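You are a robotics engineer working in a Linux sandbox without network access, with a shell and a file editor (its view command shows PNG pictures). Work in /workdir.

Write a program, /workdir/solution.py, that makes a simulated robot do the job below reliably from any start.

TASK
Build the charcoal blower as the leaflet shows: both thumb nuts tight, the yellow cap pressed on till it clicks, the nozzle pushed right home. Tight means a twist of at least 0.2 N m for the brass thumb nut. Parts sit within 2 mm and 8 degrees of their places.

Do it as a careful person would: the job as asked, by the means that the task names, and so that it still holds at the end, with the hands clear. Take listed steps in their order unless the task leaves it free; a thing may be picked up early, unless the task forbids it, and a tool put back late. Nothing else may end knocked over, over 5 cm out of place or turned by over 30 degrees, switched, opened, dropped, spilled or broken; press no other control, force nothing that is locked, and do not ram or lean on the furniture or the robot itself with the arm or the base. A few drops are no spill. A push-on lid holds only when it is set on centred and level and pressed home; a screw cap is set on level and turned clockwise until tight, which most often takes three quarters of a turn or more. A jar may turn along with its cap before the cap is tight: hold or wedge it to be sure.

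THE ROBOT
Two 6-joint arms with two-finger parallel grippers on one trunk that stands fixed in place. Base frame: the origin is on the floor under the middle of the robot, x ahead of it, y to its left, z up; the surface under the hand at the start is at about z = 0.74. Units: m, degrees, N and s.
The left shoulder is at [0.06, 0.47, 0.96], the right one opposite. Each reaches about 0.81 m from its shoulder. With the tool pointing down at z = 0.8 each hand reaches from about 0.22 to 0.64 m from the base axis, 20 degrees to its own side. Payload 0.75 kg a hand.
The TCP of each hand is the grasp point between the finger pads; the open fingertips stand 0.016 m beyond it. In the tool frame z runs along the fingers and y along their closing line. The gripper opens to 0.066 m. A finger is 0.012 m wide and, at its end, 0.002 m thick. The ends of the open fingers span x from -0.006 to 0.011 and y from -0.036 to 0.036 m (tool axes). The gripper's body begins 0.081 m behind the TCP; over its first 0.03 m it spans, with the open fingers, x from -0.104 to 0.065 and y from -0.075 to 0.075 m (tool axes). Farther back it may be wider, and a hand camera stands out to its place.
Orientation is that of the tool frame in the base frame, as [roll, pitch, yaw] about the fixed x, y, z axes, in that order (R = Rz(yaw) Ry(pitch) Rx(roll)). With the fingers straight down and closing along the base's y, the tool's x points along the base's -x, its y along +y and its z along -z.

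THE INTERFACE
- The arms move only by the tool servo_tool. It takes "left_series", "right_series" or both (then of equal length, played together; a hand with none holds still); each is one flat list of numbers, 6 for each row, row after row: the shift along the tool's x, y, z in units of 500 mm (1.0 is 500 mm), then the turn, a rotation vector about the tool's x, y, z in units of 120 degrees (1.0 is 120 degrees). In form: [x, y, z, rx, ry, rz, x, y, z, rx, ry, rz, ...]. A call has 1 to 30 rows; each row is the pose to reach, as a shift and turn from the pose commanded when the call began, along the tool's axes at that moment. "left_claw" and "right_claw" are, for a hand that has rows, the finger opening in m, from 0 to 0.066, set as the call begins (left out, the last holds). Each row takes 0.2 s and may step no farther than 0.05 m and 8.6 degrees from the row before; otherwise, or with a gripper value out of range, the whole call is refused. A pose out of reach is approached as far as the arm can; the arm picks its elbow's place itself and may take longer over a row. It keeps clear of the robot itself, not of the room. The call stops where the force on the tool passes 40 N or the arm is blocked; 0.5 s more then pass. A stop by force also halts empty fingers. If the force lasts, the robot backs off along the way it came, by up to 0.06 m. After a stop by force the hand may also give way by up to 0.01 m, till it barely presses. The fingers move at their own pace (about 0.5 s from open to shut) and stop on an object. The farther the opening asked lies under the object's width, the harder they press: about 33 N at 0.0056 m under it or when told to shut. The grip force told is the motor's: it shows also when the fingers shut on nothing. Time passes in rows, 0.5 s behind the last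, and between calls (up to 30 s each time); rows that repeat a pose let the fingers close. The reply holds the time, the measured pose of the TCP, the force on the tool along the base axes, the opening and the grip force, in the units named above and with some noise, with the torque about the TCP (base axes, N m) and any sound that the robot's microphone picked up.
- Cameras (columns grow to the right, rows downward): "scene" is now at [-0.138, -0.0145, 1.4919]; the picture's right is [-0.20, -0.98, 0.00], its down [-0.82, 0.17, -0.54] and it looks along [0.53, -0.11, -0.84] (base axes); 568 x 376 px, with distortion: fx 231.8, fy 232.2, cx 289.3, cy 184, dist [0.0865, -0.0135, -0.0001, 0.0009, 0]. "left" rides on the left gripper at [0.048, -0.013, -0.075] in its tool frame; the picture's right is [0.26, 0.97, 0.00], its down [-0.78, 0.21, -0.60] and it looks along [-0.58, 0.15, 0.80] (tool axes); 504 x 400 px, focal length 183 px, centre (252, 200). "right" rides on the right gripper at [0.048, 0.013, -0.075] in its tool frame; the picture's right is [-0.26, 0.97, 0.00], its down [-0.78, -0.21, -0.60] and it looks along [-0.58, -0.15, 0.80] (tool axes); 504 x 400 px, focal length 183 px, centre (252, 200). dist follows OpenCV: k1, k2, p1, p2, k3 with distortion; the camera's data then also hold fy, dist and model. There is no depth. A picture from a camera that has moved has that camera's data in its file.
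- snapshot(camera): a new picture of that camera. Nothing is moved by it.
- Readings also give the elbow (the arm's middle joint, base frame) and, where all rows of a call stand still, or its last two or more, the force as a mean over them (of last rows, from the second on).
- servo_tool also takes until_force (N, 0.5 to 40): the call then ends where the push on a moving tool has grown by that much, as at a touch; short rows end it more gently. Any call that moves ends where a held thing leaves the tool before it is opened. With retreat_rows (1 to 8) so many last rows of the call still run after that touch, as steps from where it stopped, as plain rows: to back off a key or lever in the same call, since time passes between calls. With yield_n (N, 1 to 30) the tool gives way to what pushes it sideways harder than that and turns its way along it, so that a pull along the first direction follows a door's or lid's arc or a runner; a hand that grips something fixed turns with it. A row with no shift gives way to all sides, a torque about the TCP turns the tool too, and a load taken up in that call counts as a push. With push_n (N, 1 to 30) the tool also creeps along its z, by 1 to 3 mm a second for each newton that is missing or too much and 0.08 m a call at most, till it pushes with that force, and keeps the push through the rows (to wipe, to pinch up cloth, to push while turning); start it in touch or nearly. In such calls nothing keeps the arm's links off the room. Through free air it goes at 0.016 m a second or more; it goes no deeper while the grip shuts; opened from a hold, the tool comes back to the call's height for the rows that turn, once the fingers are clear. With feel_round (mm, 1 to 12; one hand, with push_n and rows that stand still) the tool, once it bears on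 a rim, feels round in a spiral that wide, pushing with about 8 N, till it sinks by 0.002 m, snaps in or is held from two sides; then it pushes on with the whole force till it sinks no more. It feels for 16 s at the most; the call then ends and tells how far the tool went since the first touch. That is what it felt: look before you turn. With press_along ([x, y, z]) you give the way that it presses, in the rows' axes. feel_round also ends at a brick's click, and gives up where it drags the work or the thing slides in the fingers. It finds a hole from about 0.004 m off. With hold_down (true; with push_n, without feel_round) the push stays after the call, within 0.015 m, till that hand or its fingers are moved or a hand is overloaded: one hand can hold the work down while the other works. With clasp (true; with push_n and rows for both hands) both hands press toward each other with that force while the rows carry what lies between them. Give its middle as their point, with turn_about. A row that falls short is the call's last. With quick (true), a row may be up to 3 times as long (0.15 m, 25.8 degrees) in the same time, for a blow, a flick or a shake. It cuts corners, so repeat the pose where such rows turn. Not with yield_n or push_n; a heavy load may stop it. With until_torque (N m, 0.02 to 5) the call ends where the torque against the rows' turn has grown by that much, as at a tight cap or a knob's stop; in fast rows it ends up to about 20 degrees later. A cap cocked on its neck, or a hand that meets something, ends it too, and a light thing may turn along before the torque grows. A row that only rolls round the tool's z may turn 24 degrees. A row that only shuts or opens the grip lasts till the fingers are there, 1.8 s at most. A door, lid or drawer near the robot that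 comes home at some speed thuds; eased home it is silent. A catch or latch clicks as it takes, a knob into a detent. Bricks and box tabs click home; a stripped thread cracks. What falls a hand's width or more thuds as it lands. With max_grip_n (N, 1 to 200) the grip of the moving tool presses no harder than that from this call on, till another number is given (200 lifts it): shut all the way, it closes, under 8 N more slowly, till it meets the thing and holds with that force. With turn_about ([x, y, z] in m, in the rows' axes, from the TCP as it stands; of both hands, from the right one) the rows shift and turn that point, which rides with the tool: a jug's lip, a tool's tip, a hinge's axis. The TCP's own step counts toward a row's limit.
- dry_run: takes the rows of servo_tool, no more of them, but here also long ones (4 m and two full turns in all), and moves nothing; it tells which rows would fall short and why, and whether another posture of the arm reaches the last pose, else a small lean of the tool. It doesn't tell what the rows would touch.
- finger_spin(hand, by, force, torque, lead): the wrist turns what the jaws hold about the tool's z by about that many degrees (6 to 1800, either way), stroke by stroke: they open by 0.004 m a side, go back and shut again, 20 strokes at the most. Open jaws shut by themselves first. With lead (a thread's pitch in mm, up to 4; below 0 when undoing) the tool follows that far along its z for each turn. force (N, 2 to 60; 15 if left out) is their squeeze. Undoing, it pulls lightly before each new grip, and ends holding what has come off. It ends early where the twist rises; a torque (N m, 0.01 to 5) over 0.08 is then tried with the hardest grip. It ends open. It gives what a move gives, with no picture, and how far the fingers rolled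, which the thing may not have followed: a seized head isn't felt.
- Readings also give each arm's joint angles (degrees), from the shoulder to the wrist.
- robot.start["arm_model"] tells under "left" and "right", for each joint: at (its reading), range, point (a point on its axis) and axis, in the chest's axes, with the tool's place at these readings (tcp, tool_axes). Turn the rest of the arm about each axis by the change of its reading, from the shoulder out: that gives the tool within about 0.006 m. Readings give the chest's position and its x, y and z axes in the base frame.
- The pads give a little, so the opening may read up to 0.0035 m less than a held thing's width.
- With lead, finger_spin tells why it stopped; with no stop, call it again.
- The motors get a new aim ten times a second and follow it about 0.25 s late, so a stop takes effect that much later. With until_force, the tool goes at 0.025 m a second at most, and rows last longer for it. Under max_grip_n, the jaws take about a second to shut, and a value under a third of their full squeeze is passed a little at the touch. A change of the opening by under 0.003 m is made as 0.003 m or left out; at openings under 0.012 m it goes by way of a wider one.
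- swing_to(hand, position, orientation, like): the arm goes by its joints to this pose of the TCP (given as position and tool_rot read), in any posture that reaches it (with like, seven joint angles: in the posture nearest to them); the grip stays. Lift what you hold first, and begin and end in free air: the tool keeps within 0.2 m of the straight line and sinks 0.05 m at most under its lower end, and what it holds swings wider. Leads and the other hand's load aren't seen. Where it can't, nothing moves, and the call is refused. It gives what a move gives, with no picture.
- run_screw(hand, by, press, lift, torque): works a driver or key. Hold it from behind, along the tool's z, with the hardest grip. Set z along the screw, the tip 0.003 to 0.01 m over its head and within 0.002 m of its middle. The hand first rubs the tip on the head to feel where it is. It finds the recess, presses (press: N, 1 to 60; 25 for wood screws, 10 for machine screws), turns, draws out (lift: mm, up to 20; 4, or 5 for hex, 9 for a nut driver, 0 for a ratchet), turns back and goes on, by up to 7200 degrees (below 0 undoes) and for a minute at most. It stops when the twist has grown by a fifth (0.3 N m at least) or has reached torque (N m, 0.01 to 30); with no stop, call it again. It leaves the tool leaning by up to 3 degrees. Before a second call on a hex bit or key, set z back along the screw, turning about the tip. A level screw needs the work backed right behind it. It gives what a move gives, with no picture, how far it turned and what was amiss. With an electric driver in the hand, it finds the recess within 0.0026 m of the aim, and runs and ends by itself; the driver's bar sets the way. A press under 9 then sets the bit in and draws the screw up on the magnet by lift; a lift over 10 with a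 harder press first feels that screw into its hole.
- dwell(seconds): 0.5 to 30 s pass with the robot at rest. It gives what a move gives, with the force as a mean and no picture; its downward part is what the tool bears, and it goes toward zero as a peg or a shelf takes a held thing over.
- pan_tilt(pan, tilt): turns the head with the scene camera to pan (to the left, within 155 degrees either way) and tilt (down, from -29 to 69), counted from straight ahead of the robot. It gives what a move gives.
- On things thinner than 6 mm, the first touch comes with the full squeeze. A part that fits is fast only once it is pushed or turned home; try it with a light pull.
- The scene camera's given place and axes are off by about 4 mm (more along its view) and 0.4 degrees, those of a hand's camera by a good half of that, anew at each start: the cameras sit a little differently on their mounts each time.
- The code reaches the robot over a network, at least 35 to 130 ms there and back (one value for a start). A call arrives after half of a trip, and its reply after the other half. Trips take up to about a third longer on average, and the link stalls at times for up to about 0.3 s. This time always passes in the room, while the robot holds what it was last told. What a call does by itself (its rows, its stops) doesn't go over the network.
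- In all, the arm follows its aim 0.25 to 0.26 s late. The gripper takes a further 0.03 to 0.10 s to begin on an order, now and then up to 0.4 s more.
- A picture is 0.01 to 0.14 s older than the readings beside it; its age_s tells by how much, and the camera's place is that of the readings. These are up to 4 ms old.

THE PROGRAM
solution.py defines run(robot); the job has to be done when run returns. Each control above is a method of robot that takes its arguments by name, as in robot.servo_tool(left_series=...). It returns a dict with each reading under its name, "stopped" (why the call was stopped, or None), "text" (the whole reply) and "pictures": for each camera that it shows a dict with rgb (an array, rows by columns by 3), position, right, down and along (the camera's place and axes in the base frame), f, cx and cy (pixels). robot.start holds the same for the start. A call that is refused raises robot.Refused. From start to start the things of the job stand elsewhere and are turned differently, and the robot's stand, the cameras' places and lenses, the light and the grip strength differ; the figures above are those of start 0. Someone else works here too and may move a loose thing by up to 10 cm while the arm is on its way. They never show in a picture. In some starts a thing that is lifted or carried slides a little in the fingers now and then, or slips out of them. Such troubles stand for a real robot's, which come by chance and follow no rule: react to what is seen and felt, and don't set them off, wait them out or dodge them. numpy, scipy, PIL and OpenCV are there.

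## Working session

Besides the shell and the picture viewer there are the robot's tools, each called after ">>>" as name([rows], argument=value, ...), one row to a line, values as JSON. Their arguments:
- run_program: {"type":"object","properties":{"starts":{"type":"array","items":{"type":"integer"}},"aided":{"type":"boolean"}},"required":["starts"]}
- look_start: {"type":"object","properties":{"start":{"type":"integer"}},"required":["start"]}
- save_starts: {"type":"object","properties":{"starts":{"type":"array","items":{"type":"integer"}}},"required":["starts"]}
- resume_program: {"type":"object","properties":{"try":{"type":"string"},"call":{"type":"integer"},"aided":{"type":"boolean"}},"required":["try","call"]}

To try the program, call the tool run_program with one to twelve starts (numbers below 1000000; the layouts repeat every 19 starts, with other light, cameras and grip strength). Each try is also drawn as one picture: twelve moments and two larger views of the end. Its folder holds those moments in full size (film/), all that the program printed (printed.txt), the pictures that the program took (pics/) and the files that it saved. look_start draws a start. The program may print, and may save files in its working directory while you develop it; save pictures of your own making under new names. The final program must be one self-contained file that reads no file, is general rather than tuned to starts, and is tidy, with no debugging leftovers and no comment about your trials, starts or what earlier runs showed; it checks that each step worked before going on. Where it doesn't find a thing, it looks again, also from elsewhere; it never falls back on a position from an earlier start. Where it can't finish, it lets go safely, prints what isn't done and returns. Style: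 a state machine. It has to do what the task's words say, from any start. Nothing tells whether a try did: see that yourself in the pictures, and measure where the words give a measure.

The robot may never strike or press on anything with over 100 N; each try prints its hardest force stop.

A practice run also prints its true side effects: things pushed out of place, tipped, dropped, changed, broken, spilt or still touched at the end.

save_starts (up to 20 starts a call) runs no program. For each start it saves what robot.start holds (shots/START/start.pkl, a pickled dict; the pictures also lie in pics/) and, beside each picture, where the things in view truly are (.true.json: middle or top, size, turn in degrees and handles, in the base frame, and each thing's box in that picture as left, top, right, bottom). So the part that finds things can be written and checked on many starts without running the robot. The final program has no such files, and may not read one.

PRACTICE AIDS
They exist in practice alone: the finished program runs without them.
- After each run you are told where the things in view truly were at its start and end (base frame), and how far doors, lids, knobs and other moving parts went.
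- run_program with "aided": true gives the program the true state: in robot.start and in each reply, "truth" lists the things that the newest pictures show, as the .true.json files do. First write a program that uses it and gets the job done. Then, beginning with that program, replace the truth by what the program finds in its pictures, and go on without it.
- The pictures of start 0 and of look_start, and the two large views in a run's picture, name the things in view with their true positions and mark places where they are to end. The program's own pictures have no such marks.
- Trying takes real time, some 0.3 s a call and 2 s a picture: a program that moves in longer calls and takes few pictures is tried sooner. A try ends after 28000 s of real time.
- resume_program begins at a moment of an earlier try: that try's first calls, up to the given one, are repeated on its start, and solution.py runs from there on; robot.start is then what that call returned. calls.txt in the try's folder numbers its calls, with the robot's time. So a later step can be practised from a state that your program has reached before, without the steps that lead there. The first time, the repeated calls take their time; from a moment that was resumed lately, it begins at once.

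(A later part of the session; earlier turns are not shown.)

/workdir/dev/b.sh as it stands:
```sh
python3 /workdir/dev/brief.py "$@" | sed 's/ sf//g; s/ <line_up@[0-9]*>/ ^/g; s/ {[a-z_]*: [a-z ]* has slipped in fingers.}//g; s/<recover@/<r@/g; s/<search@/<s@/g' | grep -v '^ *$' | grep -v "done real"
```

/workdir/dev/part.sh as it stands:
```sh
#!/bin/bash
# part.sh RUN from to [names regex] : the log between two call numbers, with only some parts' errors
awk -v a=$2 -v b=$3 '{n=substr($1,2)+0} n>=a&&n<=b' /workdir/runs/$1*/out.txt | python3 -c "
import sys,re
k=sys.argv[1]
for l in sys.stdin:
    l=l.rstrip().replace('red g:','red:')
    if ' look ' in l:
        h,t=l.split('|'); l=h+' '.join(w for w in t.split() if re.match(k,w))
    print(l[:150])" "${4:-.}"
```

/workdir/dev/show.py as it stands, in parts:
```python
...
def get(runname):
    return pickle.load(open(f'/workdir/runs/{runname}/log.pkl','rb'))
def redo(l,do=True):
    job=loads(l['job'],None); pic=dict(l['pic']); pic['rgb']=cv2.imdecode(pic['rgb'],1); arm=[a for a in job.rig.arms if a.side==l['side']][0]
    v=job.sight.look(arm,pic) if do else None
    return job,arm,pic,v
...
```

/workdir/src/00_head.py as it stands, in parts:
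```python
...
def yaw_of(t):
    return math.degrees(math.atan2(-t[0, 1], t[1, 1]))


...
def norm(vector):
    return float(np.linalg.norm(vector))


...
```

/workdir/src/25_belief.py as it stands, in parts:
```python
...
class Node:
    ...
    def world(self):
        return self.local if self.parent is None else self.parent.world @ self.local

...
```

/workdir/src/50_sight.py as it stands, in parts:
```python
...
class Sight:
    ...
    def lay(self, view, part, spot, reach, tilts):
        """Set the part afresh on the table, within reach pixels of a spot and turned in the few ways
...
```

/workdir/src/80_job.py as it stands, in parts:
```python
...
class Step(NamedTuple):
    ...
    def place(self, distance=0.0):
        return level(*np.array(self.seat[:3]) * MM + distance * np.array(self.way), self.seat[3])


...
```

>>> run_program(starts=[185,186,187,188,189,190,191,192,193,194,195,196], aided=true)

```text
start 185: the program ran to its end; ended at 1168 s after 765 calls; force stops 0; side effects: none; picture: runs/051_start185/film.png
truly, at the start (base frame, m): bronze bush middle [0.361, 0.112, 0.745], turned 92.0 degrees; fan wheel middle [0.32, 0.214, 0.761], turned -133.0 degrees; blower side plate middle [0.592, 0.309, 0.765], turned -19.0 degrees; cream double gear middle [0.522, -0.368, 0.75], turned 94.0 degrees; red crank gear middle [0.287, -0.112, 0.75], turned 175.0 degrees; blower crank middle [0.766, -0.278, 0.761], turned 7.0 degrees; blower nozzle middle [0.65, -0.293, 0.757], turned 127.0 degrees; brass thumb nut middle [0.412, 0.011, 0.747], turned 41.0 degrees; brass thumb nut middle [0.324, 0.017, 0.747], turned -146.0 degrees; yellow crank cap middle [0.434, -0.104, 0.747], turned -104.0 degrees; blue blower case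 middle [0.587, -0.045, 0.77], turned -90.0 degrees
truly, at the end (base frame, m): fan wheel middle [0.304, -0.005, 0.776], turned -154.0 degrees; blower side plate middle [0.299, -0.013, 0.805], turned -83.0 degrees; cream double gear middle [0.3, 0.029, 0.797], turned 97.0 degrees; red crank gear middle [0.334, 0.012, 0.809], turned -172.0 degrees; blower crank middle [0.338, -0.012, 0.829], turned -82.0 degrees; blower nozzle middle [0.28, -0.139, 0.758], turned -83.0 degrees; brass thumb nut middle [0.24, 0.029, 0.791], turned -2.0 degrees; brass thumb nut middle [0.348, -0.062, 0.792], turned -157.0 degrees; yellow crank cap middle [0.334, 0.012, 0.828], turned -52.0 degrees; blue faucet lever middle [0.478, 0.502, 0.746], turned -140.0 degrees; blue gland nut middle [0.46, 0.59, 0.748], turned -90.0 degrees; brass spindle middle [0.57, 0.51, 0.766], turned -90.0 degrees; black seat ring middle [0.55, 0.58, 0.745], turned -90.0 degrees

start 186: the program ran to its end; ended at 1175 s after 764 calls; force stops 0; side effects: none; picture: runs/051_start186/film.png
truly, at the start (base frame, m): bronze bush middle [0.476, -0.293, 0.745], turned -140.0 degrees; fan wheel middle [0.504, 0.239, 0.761], turned -146.0 degrees; blower side plate middle [0.668, 0.257, 0.765], turned 8.0 degrees; cream double gear middle [0.358, -0.229, 0.75], turned -92.0 degrees; red crank gear middle [0.318, -0.11, 0.75], turned 113.0 degrees; blower crank middle [0.538, -0.372, 0.761], turned -131.0 degrees; blower nozzle middle [0.623, -0.227, 0.757], turned -110.0 degrees; brass thumb nut middle [0.408, 0.079, 0.747], turned 116.0 degrees; brass thumb nut middle [0.525, 0.105, 0.747], turned -169.0 degrees; yellow crank cap middle [0.45, -0.033, 0.747], turned 148.0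 degrees; blue blower case middle [0.587, -0.045, 0.77], turned -90.0 degrees
truly, at the end (base frame, m): fan wheel middle [0.307, 0.002, 0.776], turned 165.0 degrees; blower side plate middle [0.302, -0.005, 0.805], turned -90.0 degrees; cream double gear middle [0.307, 0.036, 0.797], turned -91.0 degrees; red crank gear middle [0.34, 0.016, 0.809], turned -180.0 degrees; blower crank middle [0.34, -0.009, 0.829], turned -90.0 degrees; blower nozzle middle [0.269, -0.128, 0.758], turned -90.0 degrees; brass thumb nut middle [0.345, -0.059, 0.791], turned 135.0 degrees; brass thumb nut middle [0.248, 0.043, 0.791], turned 48.0 degrees; yellow crank cap middle [0.34, 0.016, 0.828], turned 164.0 degrees; blue faucet lever middle [0.478, 0.502, 0.746], turned -140.0 degrees; blue gland nut middle [0.46, 0.59, 0.748], turned -90.0 degrees; brass spindle middle [0.57, 0.51, 0.766], turned -90.0 degrees; black seat ring middle [0.55, 0.58, 0.745], turned -90.0 degrees

start 187: the program ran to its end; ended at 203 s after 117 calls; force stops 0; side effects: none; picture: runs/051_start187/film.png
truly, at the start (base frame, m): bronze bush middle [0.469, 0.099, 0.745], turned 71.0 degrees; fan wheel middle [0.459, 0.257, 0.761], turned 83.0 degrees; blower side plate middle [0.642, 0.231, 0.765], turned -99.0 degrees; cream double gear middle [0.443, -0.259, 0.75], turned -172.0 degrees; red crank gear middle [0.432, -0.01, 0.75], turned 122.0 degrees; blower crank middle [0.487, -0.115, 0.761], turned -45.0 degrees; blower nozzle middle [0.567, -0.271, 0.757], turned -131.0 degrees; brass thumb nut middle [0.403, 0.116, 0.747], turned -62.0 degrees; brass thumb nut middle [0.299, 0.11, 0.747], turned 66.0 degrees; yellow crank cap middle [0.357, 0.015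, 0.747], turned -7.0 degrees; blue blower case middle [0.587, 0.055, 0.77], turned -90.0 degrees
truly, at the end (base frame, m): bronze bush middle [0.41, 0.162, 0.745], turned 74.0 degrees; fan wheel middle [0.459, 0.257, 0.761], turned 83.0 degrees; blower side plate middle [0.642, 0.231, 0.765], turned -99.0 degrees; cream double gear middle [0.443, -0.259, 0.75], turned -172.0 degrees; red crank gear middle [0.391, -0.155, 0.75], turned 134.0 degrees; blower crank middle [0.487, -0.115, 0.761], turned -45.0 degrees; blower nozzle middle [0.567, -0.271, 0.757], turned -131.0 degrees; brass thumb nut middle [0.369, 0.223, 0.747], turned -55.0 degrees; brass thumb nut middle [0.299, 0.11, 0.747], turned 66.0 degrees; yellow crank cap middle [0.35, 0.161, 0.747], turned 6.0 degrees; blue faucet lever middle [0.478, 0.602, 0.746], turned -140.0 degrees; blue gland nut middle [0.46, 0.69, 0.748], turned -90.0 degrees; brass spindle middle [0.57, 0.61, 0.766], turned -90.0 degrees; black seat ring middle [0.55, 0.68, 0.745], turned -90.0 degrees

start 188: the program ran to its end; ended at 1233 s after 808 calls; force stops 0; side effects: none; picture: runs/051_start188/film.png
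truly, at the start (base frame, m): bronze bush middle [0.499, -0.38, 0.745], turned 30.0 degrees; fan wheel middle [0.334, 0.09, 0.761], turned 74.0 degrees; blower side plate middle [0.603, 0.322, 0.765], turned 140.0 degrees; cream double gear middle [0.458, -0.103, 0.75], turned -3.0 degrees; red crank gear middle [0.297, -0.234, 0.75], turned -74.0 degrees; blower crank middle [0.589, -0.253, 0.761], turned -146.0 degrees; blower nozzle middle [0.584, -0.356, 0.757], turned 94.0 degrees; brass thumb nut middle [0.595, 0.157, 0.747], turned -9.0 degrees; brass thumb nut middle [0.437, 0.07, 0.747], turned -22.0 degrees; yellow crank cap middle [0.395, -0.092, 0.747], turned -176.0 degrees; blue blower case middle [0.587, -0.045, 0.77], turned -90.0 degrees
truly, at the end (base frame, m): fan wheel middle [0.308, -0.015, 0.776], turned 52.0 degrees; blower side plate middle [0.302, -0.023, 0.805], turned -92.0 degrees; cream double gear middle [0.31, 0.019, 0.797], turned 88.0 degrees; red crank gear middle [0.341, -0.003, 0.809], turned -92.0 degrees; blower crank middle [0.341, -0.028, 0.829], turned -92.0 degrees; blower nozzle middle [0.264, -0.143, 0.758], turned -92.0 degrees; brass thumb nut middle [0.251, 0.028, 0.791], turned -102.0 degrees; brass thumb nut middle [0.343, -0.078, 0.791], turned -147.0 degrees; yellow crank cap middle [0.341, -0.003, 0.828], turned -133.0 degrees; blue faucet lever middle [0.478, 0.502, 0.746], turned -140.0 degrees; blue gland nut middle [0.46, 0.59, 0.748], turned -90.0 degrees; brass spindle middle [0.57, 0.51, 0.766], turned -90.0 degrees; black seat ring middle [0.55, 0.58, 0.745], turned -90.0 degrees

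start 189: the program ran to its end; ended at 1176 s after 764 calls; force stops 0; side effects: none; picture: runs/051_start189/film.png
truly, at the start (base frame, m): bronze bush middle [0.545, -0.389, 0.745], turned 66.0 degrees; fan wheel middle [0.505, 0.241, 0.761], turned -65.0 degrees; blower side plate middle [0.709, 0.245, 0.765], turned 73.0 degrees; cream double gear middle [0.586, -0.281, 0.75], turned 91.0 degrees; red crank gear middle [0.413, -0.194, 0.75], turned -59.0 degrees; blower crank middle [0.415, 0.007, 0.761], turned 81.0 degrees; blower nozzle middle [0.532, -0.215, 0.757], turned -179.0 degrees; brass thumb nut middle [0.447, 0.143, 0.747], turned -107.0 degrees; brass thumb nut middle [0.463, -0.077, 0.747], turned 32.0 degrees; yellow crank cap middle [0.313, -0.032, 0.747], turned -158.0 degrees; blue blower case middle [0.587, -0.045, 0.77], turned -90.0 degrees
truly, at the end (base frame, m): fan wheel middle [0.31, -0.016, 0.776], turned -82.0 degrees; blower side plate middle [0.304, -0.024, 0.805], turned -85.0 degrees; cream double gear middle [0.307, 0.018, 0.797], turned -86.0 degrees; red crank gear middle [0.341, 0.001, 0.809], turned 7.0 degrees; blower crank middle [0.344, -0.024, 0.829], turned -84.0 degrees; blower nozzle middle [0.281, -0.148, 0.758], turned -85.0 degrees; brass thumb nut middle [0.247, 0.02, 0.791], turned 131.0 degrees; brass thumb nut middle [0.352, -0.074, 0.791], turned -4.0 degrees; yellow crank cap middle [0.341, 0.001, 0.828], turned 137.0 degrees; blue faucet lever middle [0.478, 0.502, 0.746], turned -140.0 degrees; blue gland nut middle [0.46, 0.59, 0.748], turned -90.0 degrees; brass spindle middle [0.57, 0.51, 0.766], turned -90.0 degrees; black seat ring middle [0.55, 0.58, 0.745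], turned -90.0 degrees

start 190: the program ran to its end; ended at 1482 s after 995 calls; force stops 0; side effects: none; picture: runs/051_start190/film.png
truly, at the start (base frame, m): bronze bush middle [0.462, -0.37, 0.745], turned -42.0 degrees; fan wheel middle [0.338, 0.226, 0.761], turned 71.0 degrees; blower side plate middle [0.589, 0.18, 0.765], turned -90.0 degrees; cream double gear middle [0.379, -0.292, 0.75], turned 47.0 degrees; red crank gear middle [0.595, -0.232, 0.75], turned -54.0 degrees; blower crank middle [0.375, -0.184, 0.761], turned -137.0 degrees; blower nozzle middle [0.686, -0.202, 0.757], turned -80.0 degrees; brass thumb nut middle [0.389, 0.078, 0.747], turned -101.0 degrees; brass thumb nut middle [0.443, 0.112, 0.747], turned -70.0 degrees; yellow crank cap middle [0.445, -0.021, 0.747], turned 111.0 degrees; blue blower case middle [0.587, -0.045, 0.77], turned -90.0 degrees
truly, at the end (base frame, m): fan wheel middle [0.299, -0.012, 0.776], turned 50.0 degrees; blower side plate middle [0.293, -0.02, 0.805], turned -93.0 degrees; cream double gear middle [0.301, 0.021, 0.797], turned 87.0 degrees; red crank gear middle [0.332, -0.001, 0.809], turned 88.0 degrees; blower crank middle [0.331, -0.026, 0.829], turned -91.0 degrees; blower nozzle middle [0.713, -0.158, 0.757], turned -92.0 degrees; brass thumb nut middle [0.332, -0.076, 0.791], turned -96.0 degrees; brass thumb nut middle [0.242, 0.032, 0.791], turned 167.0 degrees; yellow crank cap middle [0.332, -0.001, 0.828], turned 154.0 degrees; blue faucet lever middle [0.478, 0.502, 0.746], turned -140.0 degrees; blue gland nut middle [0.46, 0.59, 0.748], turned -90.0 degrees; brass spindle middle [0.57, 0.51, 0.766], turned -90.0 degrees; black seat ring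 middle [0.55, 0.58, 0.745], turned -90.0 degrees

start 191: the program ran to its end; ended at 1451 s after 950 calls; force stops 0; side effects: none; picture: runs/051_start191/film.png
truly, at the start (base frame, m): bronze bush middle [0.412, -0.152, 0.745], turned 142.0 degrees; fan wheel middle [0.424, 0.405, 0.761], turned -17.0 degrees; blower side plate middle [0.61, 0.288, 0.765], turned -32.0 degrees; cream double gear middle [0.42, -0.077, 0.75], turned 87.0 degrees; red crank gear middle [0.658, -0.188, 0.75], turned -102.0 degrees; blower crank middle [0.512, -0.096, 0.761], turned -38.0 degrees; blower nozzle middle [0.624, -0.301, 0.757], turned 87.0 degrees; brass thumb nut middle [0.463, 0.163, 0.747], turned -33.0 degrees; brass thumb nut middle [0.352, 0.061, 0.747], turned -23.0 degrees; yellow crank cap middle [0.362, 0.114, 0.747], turned 161.0 degrees; blue blower case middle [0.587, 0.055, 0.77], turned -90.0 degrees
truly, at the end (base frame, m): fan wheel middle [0.305, 0.002, 0.776], turned -83.0 degrees; blower side plate middle [0.299, -0.007, 0.805], turned -85.0 degrees; cream double gear middle [0.302, 0.035, 0.797], turned 95.0 degrees; red crank gear middle [0.336, 0.018, 0.809], turned 6.0 degrees; blower crank middle [0.338, -0.007, 0.829], turned -84.0 degrees; blower nozzle middle [0.277, -0.131, 0.758], turned -85.0 degrees; brass thumb nut middle [0.242, 0.037, 0.791], turned -109.0 degrees; brass thumb nut middle [0.347, -0.056, 0.791], turned -49.0 degrees; yellow crank cap middle [0.335, 0.018, 0.828], turned 108.0 degrees; blue faucet lever middle [0.478, 0.602, 0.746], turned -140.0 degrees; blue gland nut middle [0.46, 0.69, 0.748], turned -90.0 degrees; brass spindle middle [0.57, 0.61, 0.766], turned -90.0 degrees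; black seat ring middle [0.55, 0.68, 0.745], turned -90.0 degrees

start 192: the program ran to its end; ended at 1145 s after 752 calls; force stops 0; side effects: none; picture: runs/051_start192/film.png
truly, at the start (base frame, m): bronze bush middle [0.429, 0.118, 0.745], turned -61.0 degrees; fan wheel middle [0.552, 0.271, 0.761], turned 41.0 degrees; blower side plate middle [0.749, 0.294, 0.765], turned 143.0 degrees; cream double gear middle [0.446, -0.178, 0.75], turned -80.0 degrees; red crank gear middle [0.296, -0.154, 0.75], turned -137.0 degrees; blower crank middle [0.608, -0.243, 0.761], turned -27.0 degrees; blower nozzle middle [0.488, -0.37, 0.757], turned -64.0 degrees; brass thumb nut middle [0.378, 0.082, 0.747], turned 15.0 degrees; brass thumb nut middle [0.472, -0.089, 0.747], turned 19.0 degrees; yellow crank cap middle [0.472, -0.238, 0.747], turned 172.0 degrees; blue blower case middle [0.587, -0.045, 0.77], turned -90.0 degrees
truly, at the end (base frame, m): fan wheel middle [0.309, -0.009, 0.776], turned -11.0 degrees; blower side plate middle [0.303, -0.016, 0.805], turned -83.0 degrees; cream double gear middle [0.304, 0.026, 0.797], turned -84.0 degrees; red crank gear middle [0.338, 0.01, 0.809], turned -84.0 degrees; blower crank middle [0.341, -0.015, 0.829], turned -84.0 degrees; blower nozzle middle [0.284, -0.142, 0.758], turned -84.0 degrees; brass thumb nut middle [0.245, 0.026, 0.791], turned -104.0 degrees; brass thumb nut middle [0.352, -0.066, 0.792], turned 6.0 degrees; yellow crank cap middle [0.338, 0.01, 0.828], turned -123.0 degrees; blue faucet lever middle [0.478, 0.502, 0.746], turned -140.0 degrees; blue gland nut middle [0.46, 0.59, 0.748], turned -90.0 degrees; brass spindle middle [0.57, 0.51, 0.766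], turned -90.0 degrees; black seat ring middle [0.55, 0.58, 0.745], turned -90.0 degrees

start 193: the program ran to its end; ended at 1268 s after 835 calls; force stops 0; side effects: none; picture: runs/051_start193/film.png
truly, at the start (base frame, m): bronze bush middle [0.466, -0.41, 0.745], turned 83.0 degrees; fan wheel middle [0.463, 0.023, 0.761], turned 100.0 degrees; blower side plate middle [0.702, 0.195, 0.765], turned -22.0 degrees; cream double gear middle [0.491, -0.325, 0.75], turned 57.0 degrees; red crank gear middle [0.764, -0.43, 0.75], turned 11.0 degrees; blower crank middle [0.295, -0.325, 0.761], turned 49.0 degrees; blower nozzle middle [0.631, -0.429, 0.757], turned 56.0 degrees; brass thumb nut middle [0.327, -0.009, 0.747], turned -91.0 degrees; brass thumb nut middle [0.335, -0.144, 0.747], turned -165.0 degrees; yellow crank cap middle [0.403, -0.208, 0.747], turned 164.0 degrees; blue blower case middle [0.587, -0.145, 0.77], turned -90.0 degrees
truly, at the end (base frame, m): fan wheel middle [0.298, -0.021, 0.776], turned 86.0 degrees; blower side plate middle [0.292, -0.029, 0.805], turned -92.0 degrees; cream double gear middle [0.3, 0.012, 0.797], turned 86.0 degrees; red crank gear middle [0.331, -0.009, 0.809], turned 88.0 degrees; blower crank middle [0.331, -0.034, 0.829], turned -92.0 degrees; blower nozzle middle [0.253, -0.149, 0.758], turned -92.0 degrees; brass thumb nut middle [0.24, 0.023, 0.791], turned 171.0 degrees; brass thumb nut middle [0.332, -0.084, 0.791], turned 173.0 degrees; yellow crank cap middle [0.331, -0.009, 0.828], turned -137.0 degrees; blue gland nut middle [0.46, 0.49, 0.748], turned -90.0 degrees; blue faucet lever middle [0.478, 0.402, 0.746], turned -140.0 degrees; black seat ring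 middle [0.55, 0.48, 0.745], turned -90.0 degrees; brass spindle middle [0.57, 0.41, 0.766], turned -90.0 degrees

start 194: the program ran to its end; ended at 1179 s after 742 calls; force stops 0; side effects: none; picture: runs/051_start194/film.png
truly, at the start (base frame, m): bronze bush middle [0.46, -0.002, 0.745], turned -36.0 degrees; fan wheel middle [0.314, 0.143, 0.761], turned 163.0 degrees; blower side plate middle [0.565, 0.286, 0.765], turned -6.0 degrees; cream double gear middle [0.583, -0.361, 0.75], turned -1.0 degrees; red crank gear middle [0.397, -0.271, 0.75], turned -152.0 degrees; blower crank middle [0.631, -0.213, 0.761], turned 99.0 degrees; blower nozzle middle [0.52, -0.268, 0.757], turned -144.0 degrees; brass thumb nut middle [0.515, 0.119, 0.747], turned -80.0 degrees; brass thumb nut middle [0.342, -0.075, 0.747], turned -32.0 degrees; yellow crank cap middle [0.462, -0.055, 0.747], turned 88.0 degrees; blue blower case middle [0.587, -0.045, 0.77], turned -90.0 degrees
truly, at the end (base frame, m): fan wheel middle [0.301, -0.01, 0.776], turned 131.0 degrees; blower side plate middle [0.297, -0.018, 0.805], turned -85.0 degrees; cream double gear middle [0.299, 0.024, 0.797], turned 94.0 degrees; red crank gear middle [0.333, 0.006, 0.809], turned -85.0 degrees; blower crank middle [0.335, -0.019, 0.829], turned -85.0 degrees; blower nozzle middle [0.273, -0.143, 0.758], turned -85.0 degrees; brass thumb nut middle [0.239, 0.026, 0.791], turned -154.0 degrees; brass thumb nut middle [0.344, -0.069, 0.791], turned 40.0 degrees; yellow crank cap middle [0.333, 0.006, 0.828], turned 153.0 degrees; blue faucet lever middle [0.478, 0.502, 0.746], turned -140.0 degrees; blue gland nut middle [0.46, 0.59, 0.748], turned -90.0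 degrees; brass spindle middle [0.57, 0.51, 0.766], turned -90.0 degrees; black seat ring middle [0.55, 0.58, 0.745], turned -90.0 degrees

start 195: the program ran to its end; ended at 1382 s after 919 calls; force stops 0; side effects: none; picture: runs/051_start195/film.png
truly, at the start (base frame, m): bronze bush middle [0.57, -0.092, 0.745], turned 54.0 degrees; fan wheel middle [0.426, 0.246, 0.761], turned -30.0 degrees; blower side plate middle [0.61, 0.324, 0.765], turned 10.0 degrees; cream double gear middle [0.337, 0.095, 0.75], turned -6.0 degrees; red crank gear middle [0.641, -0.104, 0.75], turned 28.0 degrees; blower crank middle [0.396, -0.128, 0.761], turned -36.0 degrees; blower nozzle middle [0.574, -0.299, 0.757], turned 143.0 degrees; brass thumb nut middle [0.544, 0.208, 0.747], turned 59.0 degrees; brass thumb nut middle [0.433, 0.065, 0.747], turned -64.0 degrees; yellow crank cap middle [0.426, -0.014, 0.747], turned -153.0 degrees; blue blower case middle [0.587, 0.055, 0.77], turned -90.0 degrees
truly, at the end (base frame, m): fan wheel middle [0.304, -0.004, 0.776], turned -85.0 degrees; blower side plate middle [0.299, -0.012, 0.805], turned -85.0 degrees; cream double gear middle [0.301, 0.03, 0.797], turned -85.0 degrees; red crank gear middle [0.335, 0.013, 0.809], turned 97.0 degrees; blower crank middle [0.338, -0.012, 0.829], turned -83.0 degrees; blower nozzle middle [0.276, -0.137, 0.758], turned -85.0 degrees; brass thumb nut middle [0.242, 0.032, 0.791], turned 78.0 degrees; brass thumb nut middle [0.346, -0.062, 0.791], turned -157.0 degrees; yellow crank cap middle [0.335, 0.013, 0.828], turned -100.0 degrees; blue faucet lever middle [0.478, 0.602, 0.746], turned -140.0 degrees; blue gland nut middle [0.46, 0.69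, 0.748], turned -90.0 degrees; brass spindle middle [0.57, 0.61, 0.766], turned -90.0 degrees; black seat ring middle [0.55, 0.68, 0.745], turned -90.0 degrees

start 196: the program ran to its end; ended at 1218 s after 787 calls; force stops 0; side effects: none; picture: runs/051_start196/film.png
truly, at the start (base frame, m): bronze bush middle [0.614, -0.203, 0.745], turned 137.0 degrees; fan wheel middle [0.431, 0.202, 0.761], turned 63.0 degrees; blower side plate middle [0.634, 0.318, 0.765], turned 169.0 degrees; cream double gear middle [0.546, -0.19, 0.75], turned 19.0 degrees; red crank gear middle [0.279, -0.288, 0.75], turned 39.0 degrees; blower crank middle [0.312, -0.159, 0.761], turned 167.0 degrees; blower nozzle middle [0.618, -0.33, 0.757], turned 31.0 degrees; brass thumb nut middle [0.344, 0.072, 0.747], turned 87.0 degrees; brass thumb nut middle [0.415, 0.084, 0.747], turned 106.0 degrees; yellow crank cap middle [0.465, -0.146, 0.747], turned -33.0 degrees; blue blower case middle [0.587, -0.045, 0.77], turned -90.0 degrees
truly, at the end (base frame, m): fan wheel middle [0.301, 0.001, 0.776], turned 27.0 degrees; blower side plate middle [0.297, -0.008, 0.805], turned -81.0 degrees; cream double gear middle [0.296, 0.034, 0.797], turned 99.0 degrees; red crank gear middle [0.331, 0.019, 0.809], turned 99.0 degrees; blower crank middle [0.335, -0.005, 0.829], turned -81.0 degrees; blower nozzle middle [0.282, -0.134, 0.758], turned -81.0 degrees; brass thumb nut middle [0.236, 0.032, 0.791], turned 13.0 degrees; brass thumb nut middle [0.347, -0.055, 0.792], turned 112.0 degrees; yellow crank cap middle [0.331, 0.019, 0.828], turned 20.0 degrees; blue faucet lever middle [0.478, 0.502, 0.746], turned -140.0 degrees; blue gland nut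 middle [0.46, 0.59, 0.748], turned -90.0 degrees; brass spindle middle [0.57, 0.51, 0.766], turned -90.0 degrees; black seat ring middle [0.55, 0.58, 0.745], turned -90.0 degrees
```

```bash
cd /workdir; bash dev/b.sh 051; cd dev; python3 ends.py 051 | awk '{printf "%s; ", $0}'
```

```text
051_start185 <s@2> red~ nut~ nut~ cap~ case~ bush fan ^ plat ^ ^ nut ^ tq nut nut tq crea ^ red cran cran cap SNAP nozz BUILT 
051_start186 <s@2> red~ nut~ cap~ case~ crea~ bush fan ^ plat plat nut tq nut nut tq crea red ^ cran cap SNAP nozz LEFT <r@707> nozz BUILT 
051_start187 <s@2> cap~ nut~ red~ bush~ {clear_way: plate can't be got at.} <r@107> <s@110> {clear_way: plate can't be got at.} <r@112> {clear_way: plate can't be got at.} <r@115> 
   [117] >> Not done: the bush, the fan, the plate, the nut, the nut, the cream gear, the red gear, the crank, the cap, the nozzle.
051_start188 <s@2> red~ LEFT <r@49> red~ fan~ cap~ nut~ crea~ case~ bush fan plat nut nut ^ ^ tq nut nut tq crea red cran cran cap ^ SNAP nozz {fetch: nozzle lies elsewhere.} <r@760> nozz BUILT 
051_start189 <s@2> cap~ {clear_way: cap lies elsewhere.} <r@46> cap~ cran~ nut~ case~ bush fan plat plat LEFT <r@226> plat LEFT <r@241> plat nut nut ^ tq crea red cran cap SNAP nozz BUILT 
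051_start190 <s@2> <s@36> cap~ case~ bush fan plat plat nut ^ nut nut ^ tq crea red cran LEFT <r@624> cran cap SNAP <s@685> nozz {fetch: fingers missed nozzle.} <r@738> <s@741> <s@773> <s@805> <s@839> {fetch: nozzle can't be got at.} <r@843> <s@846> <s@878> <s@910> {fetch: nozzle can't be got at.} <r@916> <s@919> <s@951> <s@983> {fetch: nozzle can't be got at.} <r@993> 
   [995] >> Not done: the nozzle.
051_start191 <s@2> nut~ crea~ cran~ case~ bush -bush {fetch: bush doesn't show where it was.} <r@135> <s@138> bush ^ fan ^ plat ^ ^ {enter: plate doesn't go on.} <r@288> plat nut tq nut nut ^ ^ tq crea red red cran ^ cap SNAP nozz nozz LEFT <r@882> nozz ^ BUILT 
051_start192 <s@2> red~ nut~ case~ nut~ -nut {clear_way: nut doesn't show where it was.} <r@97> <s@100> bush ^ fan plat plat nut nut tq crea red cran cap ^ SNAP nozz BUILT 
051_start193 <s@2> <s@36> nut~ nut~ cap~ fan~ case~ bush ^ fan plat plat nut tq nut tq crea ^ <s@626> red red cran cap SNAP nozz nozz BUILT 
051_start194 <s@2> nut~ bush~ cap~ case~ bush {fetch: bush lies elsewhere.} <r@129> bush fan plat ^ nut tq nut tq crea red ^ cran cran cap SNAP nozz BUILT 
051_start195 <s@2> crea~ cran~ cap~ nut~ case~ bush bush ^ fan ^ plat ^ ^ {enter: plate doesn't go on.} <r@326> plat nut tq nut nut tq crea red red cran ^ cap ^ SNAP nozz BUILT 
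051_start196 <s@2> cran~ nut~ LEFT <r@76> cap~ case~ bush bush ^ fan ^ plat <r@257> plat plat nut tq nut nut tq crea red cran ^ cap SNAP nozz nozz ^ BUILT 
185 [ 0.7 -1.3] yaw 0.2 tilt 3 res 0.6 z 0.758; 186 [ 1.  -1.1] yaw -0.3 tilt 3 res 0.6 z 0.758; 187 [147.  476.5] yaw 105.4 tilt 0 res 308.3 z 0.757; 188 [ 0.6 -0.4] yaw 0.1 tilt 3 res 0.7 z 0.758; 189 [-0.  -0.3] yaw -0.0 tilt 3 res 0.7 z 0.758; 190 [461.8   7.4] yaw 1.3 tilt 0 res 0.7 z 0.757; 191 [ 0.5 -0.6] yaw -0.2 tilt 3 res 0.9 z 0.758; 192 [ 0.6 -1.3] yaw -0.7 tilt 3 res 1.0 z 0.758; 193 [ 0.4 -0.6] yaw 0.4 tilt 3 res 0.8 z 0.758; 194 [ 0.4 -1.1] yaw 0.2 tilt 3 res 0.7 z 0.758; 195 [ 0.5 -1.4] yaw -0.0 tilt 3 res 0.4 z 0.758; 196 [ 0.3 -1. ] yaw 0.1 tilt 3 res 0.6 z 0.758; 
```

```bash
cd /workdir; bash dev/part.sh 051_start187 0 120 'plate|case' | grep -v "look [0-9]* [lr] *$" | grep -v "== \(take_stock\|fetch\|recover\)" | cut -c1-170; echo; bash dev/part.sh 051_start190 0 850 'nozz' | grep  "nozz" | cut -c1-170 | head -40; grep -A3 -B3 "^.257. == rec" runs/051_start196/out.txt | cut -c1-600
```

```text
[0] == begin t=0
[0]  look 0 l +case +fan +nut +nut +cap case:-2,-10,-0,90d
[0]  look 1 r +crank 
[2] == search t=12
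[4]  look 2 r +nozzle +cream gear 
[8]  look 3 l +red gear 
[10]  look 4 l +plate plate:3,-6,0,-1d
[16]  look 7 l +bush 
[36] == clear_way t=74
[36] take cap left lean 0 askew -3  [0.36 0.01]
[46]   gap 20.8 of 22.2
[54] == clear_way t=100
[54] take nut left lean 0 askew 1  [0.4  0.11]
[63]   gap 23.2 of 25.4
[71] == clear_way t=122
[71] take red gear right lean 12 askew -20  [ 0.43 -0.01]
[83]   gap 15.5 of 16.2
[91] == clear_way t=153
[91] take bush left lean 0 askew -3  [0.47 0.09]
[97]  look 30 l case:-0,-5,0,92d
[99]   gap 14.9 of 16.0
[107] == clear_way t=180
[107] >> Setback in clear_way: the plate can't be got at.
[110] == search t=186
[112]  look 34 l +plate plate:2,-6,0,-1d
[112] == clear_way t=189
[112] >> Setback in clear_way: the plate can't be got at.
[115]  look 35 l +plate plate:2,-6,0,-1d
[115] == clear_way t=195
[115] >> Setback in clear_way: the plate can't be got at.
[117] >> Not done: the bush, the fan, the plate, the nut, the nut, the cream gear, the red gear, the crank, the cap, the nozzle.
[117] done real 284 sim 202 looks 36

[719]  look 176 r +nozzle nozzl:5,8,0,1d
[719] take nozzle right lean 45 askew 39 rough [ 0.68 -0.15]
[721]  look 177 r nozzl:5,7,0,1d
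[726]  look 178 r nozzl:5,7,0,1d
[738] >> Setback in fetch: the fingers missed the nozzle.
[843]  look 224 r +nozzle nozzl:4,8,0,1d
[843] >> Setback in fetch: the nozzle can't be got at.
[251]  look 65 l | plate:6,-6,0,-1d
[256]   gap 12.9 of 14.0
[257] >> Setback in fetch: the plate has slipped in the fingers.
[257] == recover t=371
[260]  look 66 l +plate | plate:6,-5,0,-1d
[260] == take_stock t=374
[260] == fetch t=374
```

```bash
cd /workdir/dev; python3 - <<'E'
from show import *
L=get('051_start187')['looks']
for i in range(0,36):
    job,arm,pic,v=redo(L[i]); c=job.case; m=c.match
    if not m: print(i,'none',c.known); continue
    s=f"{i} {arm.side[0]} d{norm(m.place[:3,3]):.2f} s{m.support:.2f} h{m.share:.2f} c{m.colour:.2f} e{m.outline.extent:.0f} u{m.surprise:.1f}"
    if i in(0,1,2,3,4,5,7,9,12,30):
        alt=[(round(yaw_of(v.camera.world@o.place)),round(o.support,2),round(o.evidence),round(o.colour,2),round(o.share,2)) for o in job.sight.lay(v,c,c.centre,8,(0,))]
        s+=str(alt)
    print(s)
E
python3 show.py 051_start187 0 3 4 f=all
```

```text
0 l d0.48 s0.61 h0.80 c0.83 e592 u0.5[(-2, 0.88, 216, np.float64(0.98), np.float64(0.66)), (-2, 0.88, 215, np.float64(0.98), np.float64(0.66)), (90, 0.61, 66, np.float64(0.83), np.float64(0.8))]
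1 none True
2 none True
3 l d0.51 s0.57 h0.80 c0.93 e490 u0.8[(81, 0.59, 43, np.float64(0.93), np.float64(0.84)), (-1, 0.78, 182, np.float64(0.96), np.float64(0.95)), (90, 0.57, 36, np.float64(0.93), np.float64(0.81))]
4 l d0.41 s0.36 h0.21 c0.96 e231 u0.8[(148, 0.49, -1, np.float64(0.79), np.float64(0.13)), (114, 0.39, -25, np.float64(0.9), np.float64(0.17)), (-1, 0.78, 81, np.float64(0.99), np.float64(0.32))]
5 l d0.37 s0.50 h0.61 c0.65 e660 u0.4[(120, 0.5, -1, np.float64(0.64), np.float64(0.6)), (57, 0.57, 41, np.float64(0.77), np.float64(0.51)), (68, 0.53, 21, np.float64(0.7), np.float64(0.53))]
6 none True
7 l d0.29 s0.52 h0.94 c0.76 e1208 u0.9[(97, 0.53, 38, np.float64(0.74), np.float64(0.91)), (117, 0.52, 27, np.float64(0.69), np.float64(0.94)), (108, 0.53, 31, np.float64(0.69), np.float64(0.93))]
8 none True
9 none True
10 r d0.59 s0.52 h0.99 c0.84 e569 u0.7
11 r d0.47 s0.50 h0.98 c0.86 e715 u0.7
12 none True
13 none True
14 r d0.38 s0.32 h0.18 c0.79 e206 u1.2
15 none True
16 none True
17 l d0.31 s0.68 h0.31 c0.90 e311 u1.1
18 none True
19 l d0.31 s0.47 h0.31 c0.98 e326 u0.5
20 l d0.32 s0.61 h0.49 c0.94 e505 u0.2
21 l d0.28 s0.60 h0.63 c0.95 e757 u0.3
22 l d0.26 s0.54 h0.40 c0.97 e498 u0.5
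23 l d0.32 s0.58 h0.77 c0.76 e837 u0.7
24 l d0.33 s0.51 h0.98 c0.75 e1083 u0.4
25 r d0.30 s0.53 h0.95 c0.88 e1102 u0.7
26 r d0.27 s0.54 h0.65 c0.96 e820 u0.4
27 r d0.38 s0.49 h0.13 c0.77 e120 u1.3
28 r d0.40 s0.46 h0.47 c0.90 e417 u0.5
29 l d0.23 s0.54 h0.63 c0.88 e1066 u0.7
30 l d0.20 s0.41 h0.39 c0.80 e826 u0.3[(125, 0.44, -48, np.float64(0.67), np.float64(0.37)), (85, 0.44, -47, np.float64(0.79), np.float64(0.4)), (71, 0.43, -57, np.float64(0.79), np.float64(0.4))]
31 l d0.26 s0.71 h0.44 c0.91 e501 u0.2
32 l d0.27 s0.58 h0.72 c0.92 e859 u0.4
33 l d0.30 s0.60 h0.86 c0.90 e934 u0.7
34 l d0.27 s0.60 h0.52 c0.77 e1445 u1.5
35 l d0.31 s0.58 h0.68 c0.79 e1525 u1.0
0
3
4
```

View /workdir/viz/a.png

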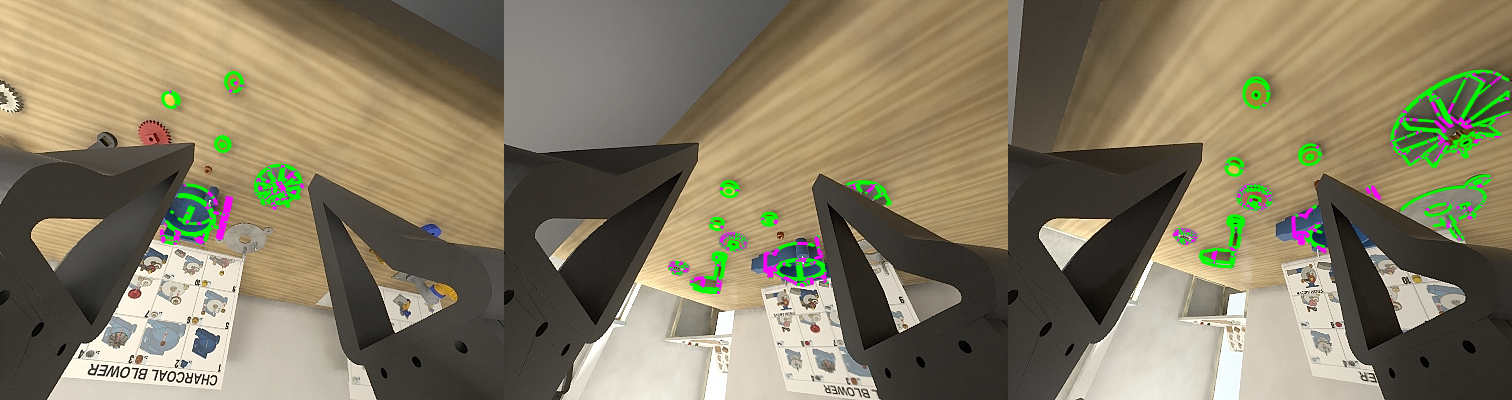

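```bash
cd /workdir && wc -l src/* && ls dev runs | head -100
```

```text
  104 src/00_head.py
  139 src/10_shape.py
  132 src/20_parts.py
   85 src/25_belief.py
  178 src/30_fit.py
  266 src/40_arm.py
  329 src/50_sight.py
  210 src/60_plan.py
  130 src/70_hands.py
  446 src/80_job.py
 2019 total
dev:
arm0.py
b.sh
ba.py
backlash.py
brief.py
cal_011_start0.pkl
cal_011_start6.pkl
calib.py
calls.py
cams_cap.pkl
cams_cream.pkl
cams_nozzle.pkl
cams_nut.pkl
cams_plate.pkl
case_ba.pkl
colours.py
drop.py
ends.py
fing.py
fing2.py
ident.py
kin.py
layouts.py
lib.py
m_case.py
m_parts.py
mfit.py
mk.py
moves.py
multi.py
nuts.py
nuts2.py
offs.py
old
part.sh
rect.py
replay.py
show.py
slips.py
sub.py
t_att.py
t_begin.py
t_close.py
t_disc.py
t_look.py
t_mount.py
t_mount2.py
t_plan.py
t_rum.py
t_sup.py
t_tips.py
tail.py
texts.py
tmp.py
try.py
view.py
why.py

runs:
002_start1
003_start0
004_start4
005_start4
006_start4
007_start4
008_start0
008_start2
008_start6
009_start2
010_start2
011_start0
011_start2
011_start6
011_start9
012_start2
013_start13
014_start13
015_start13
016_start13
017_start13
018_start13
019_start13
020_start13
021_start0
021_start1
021_start2
021_start3
021_start4
021_start5
022_start13
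023_start13
024_start13
025_start13
026_start13
027_start13
028_start13
029_start13
030_start13
031_start13
```

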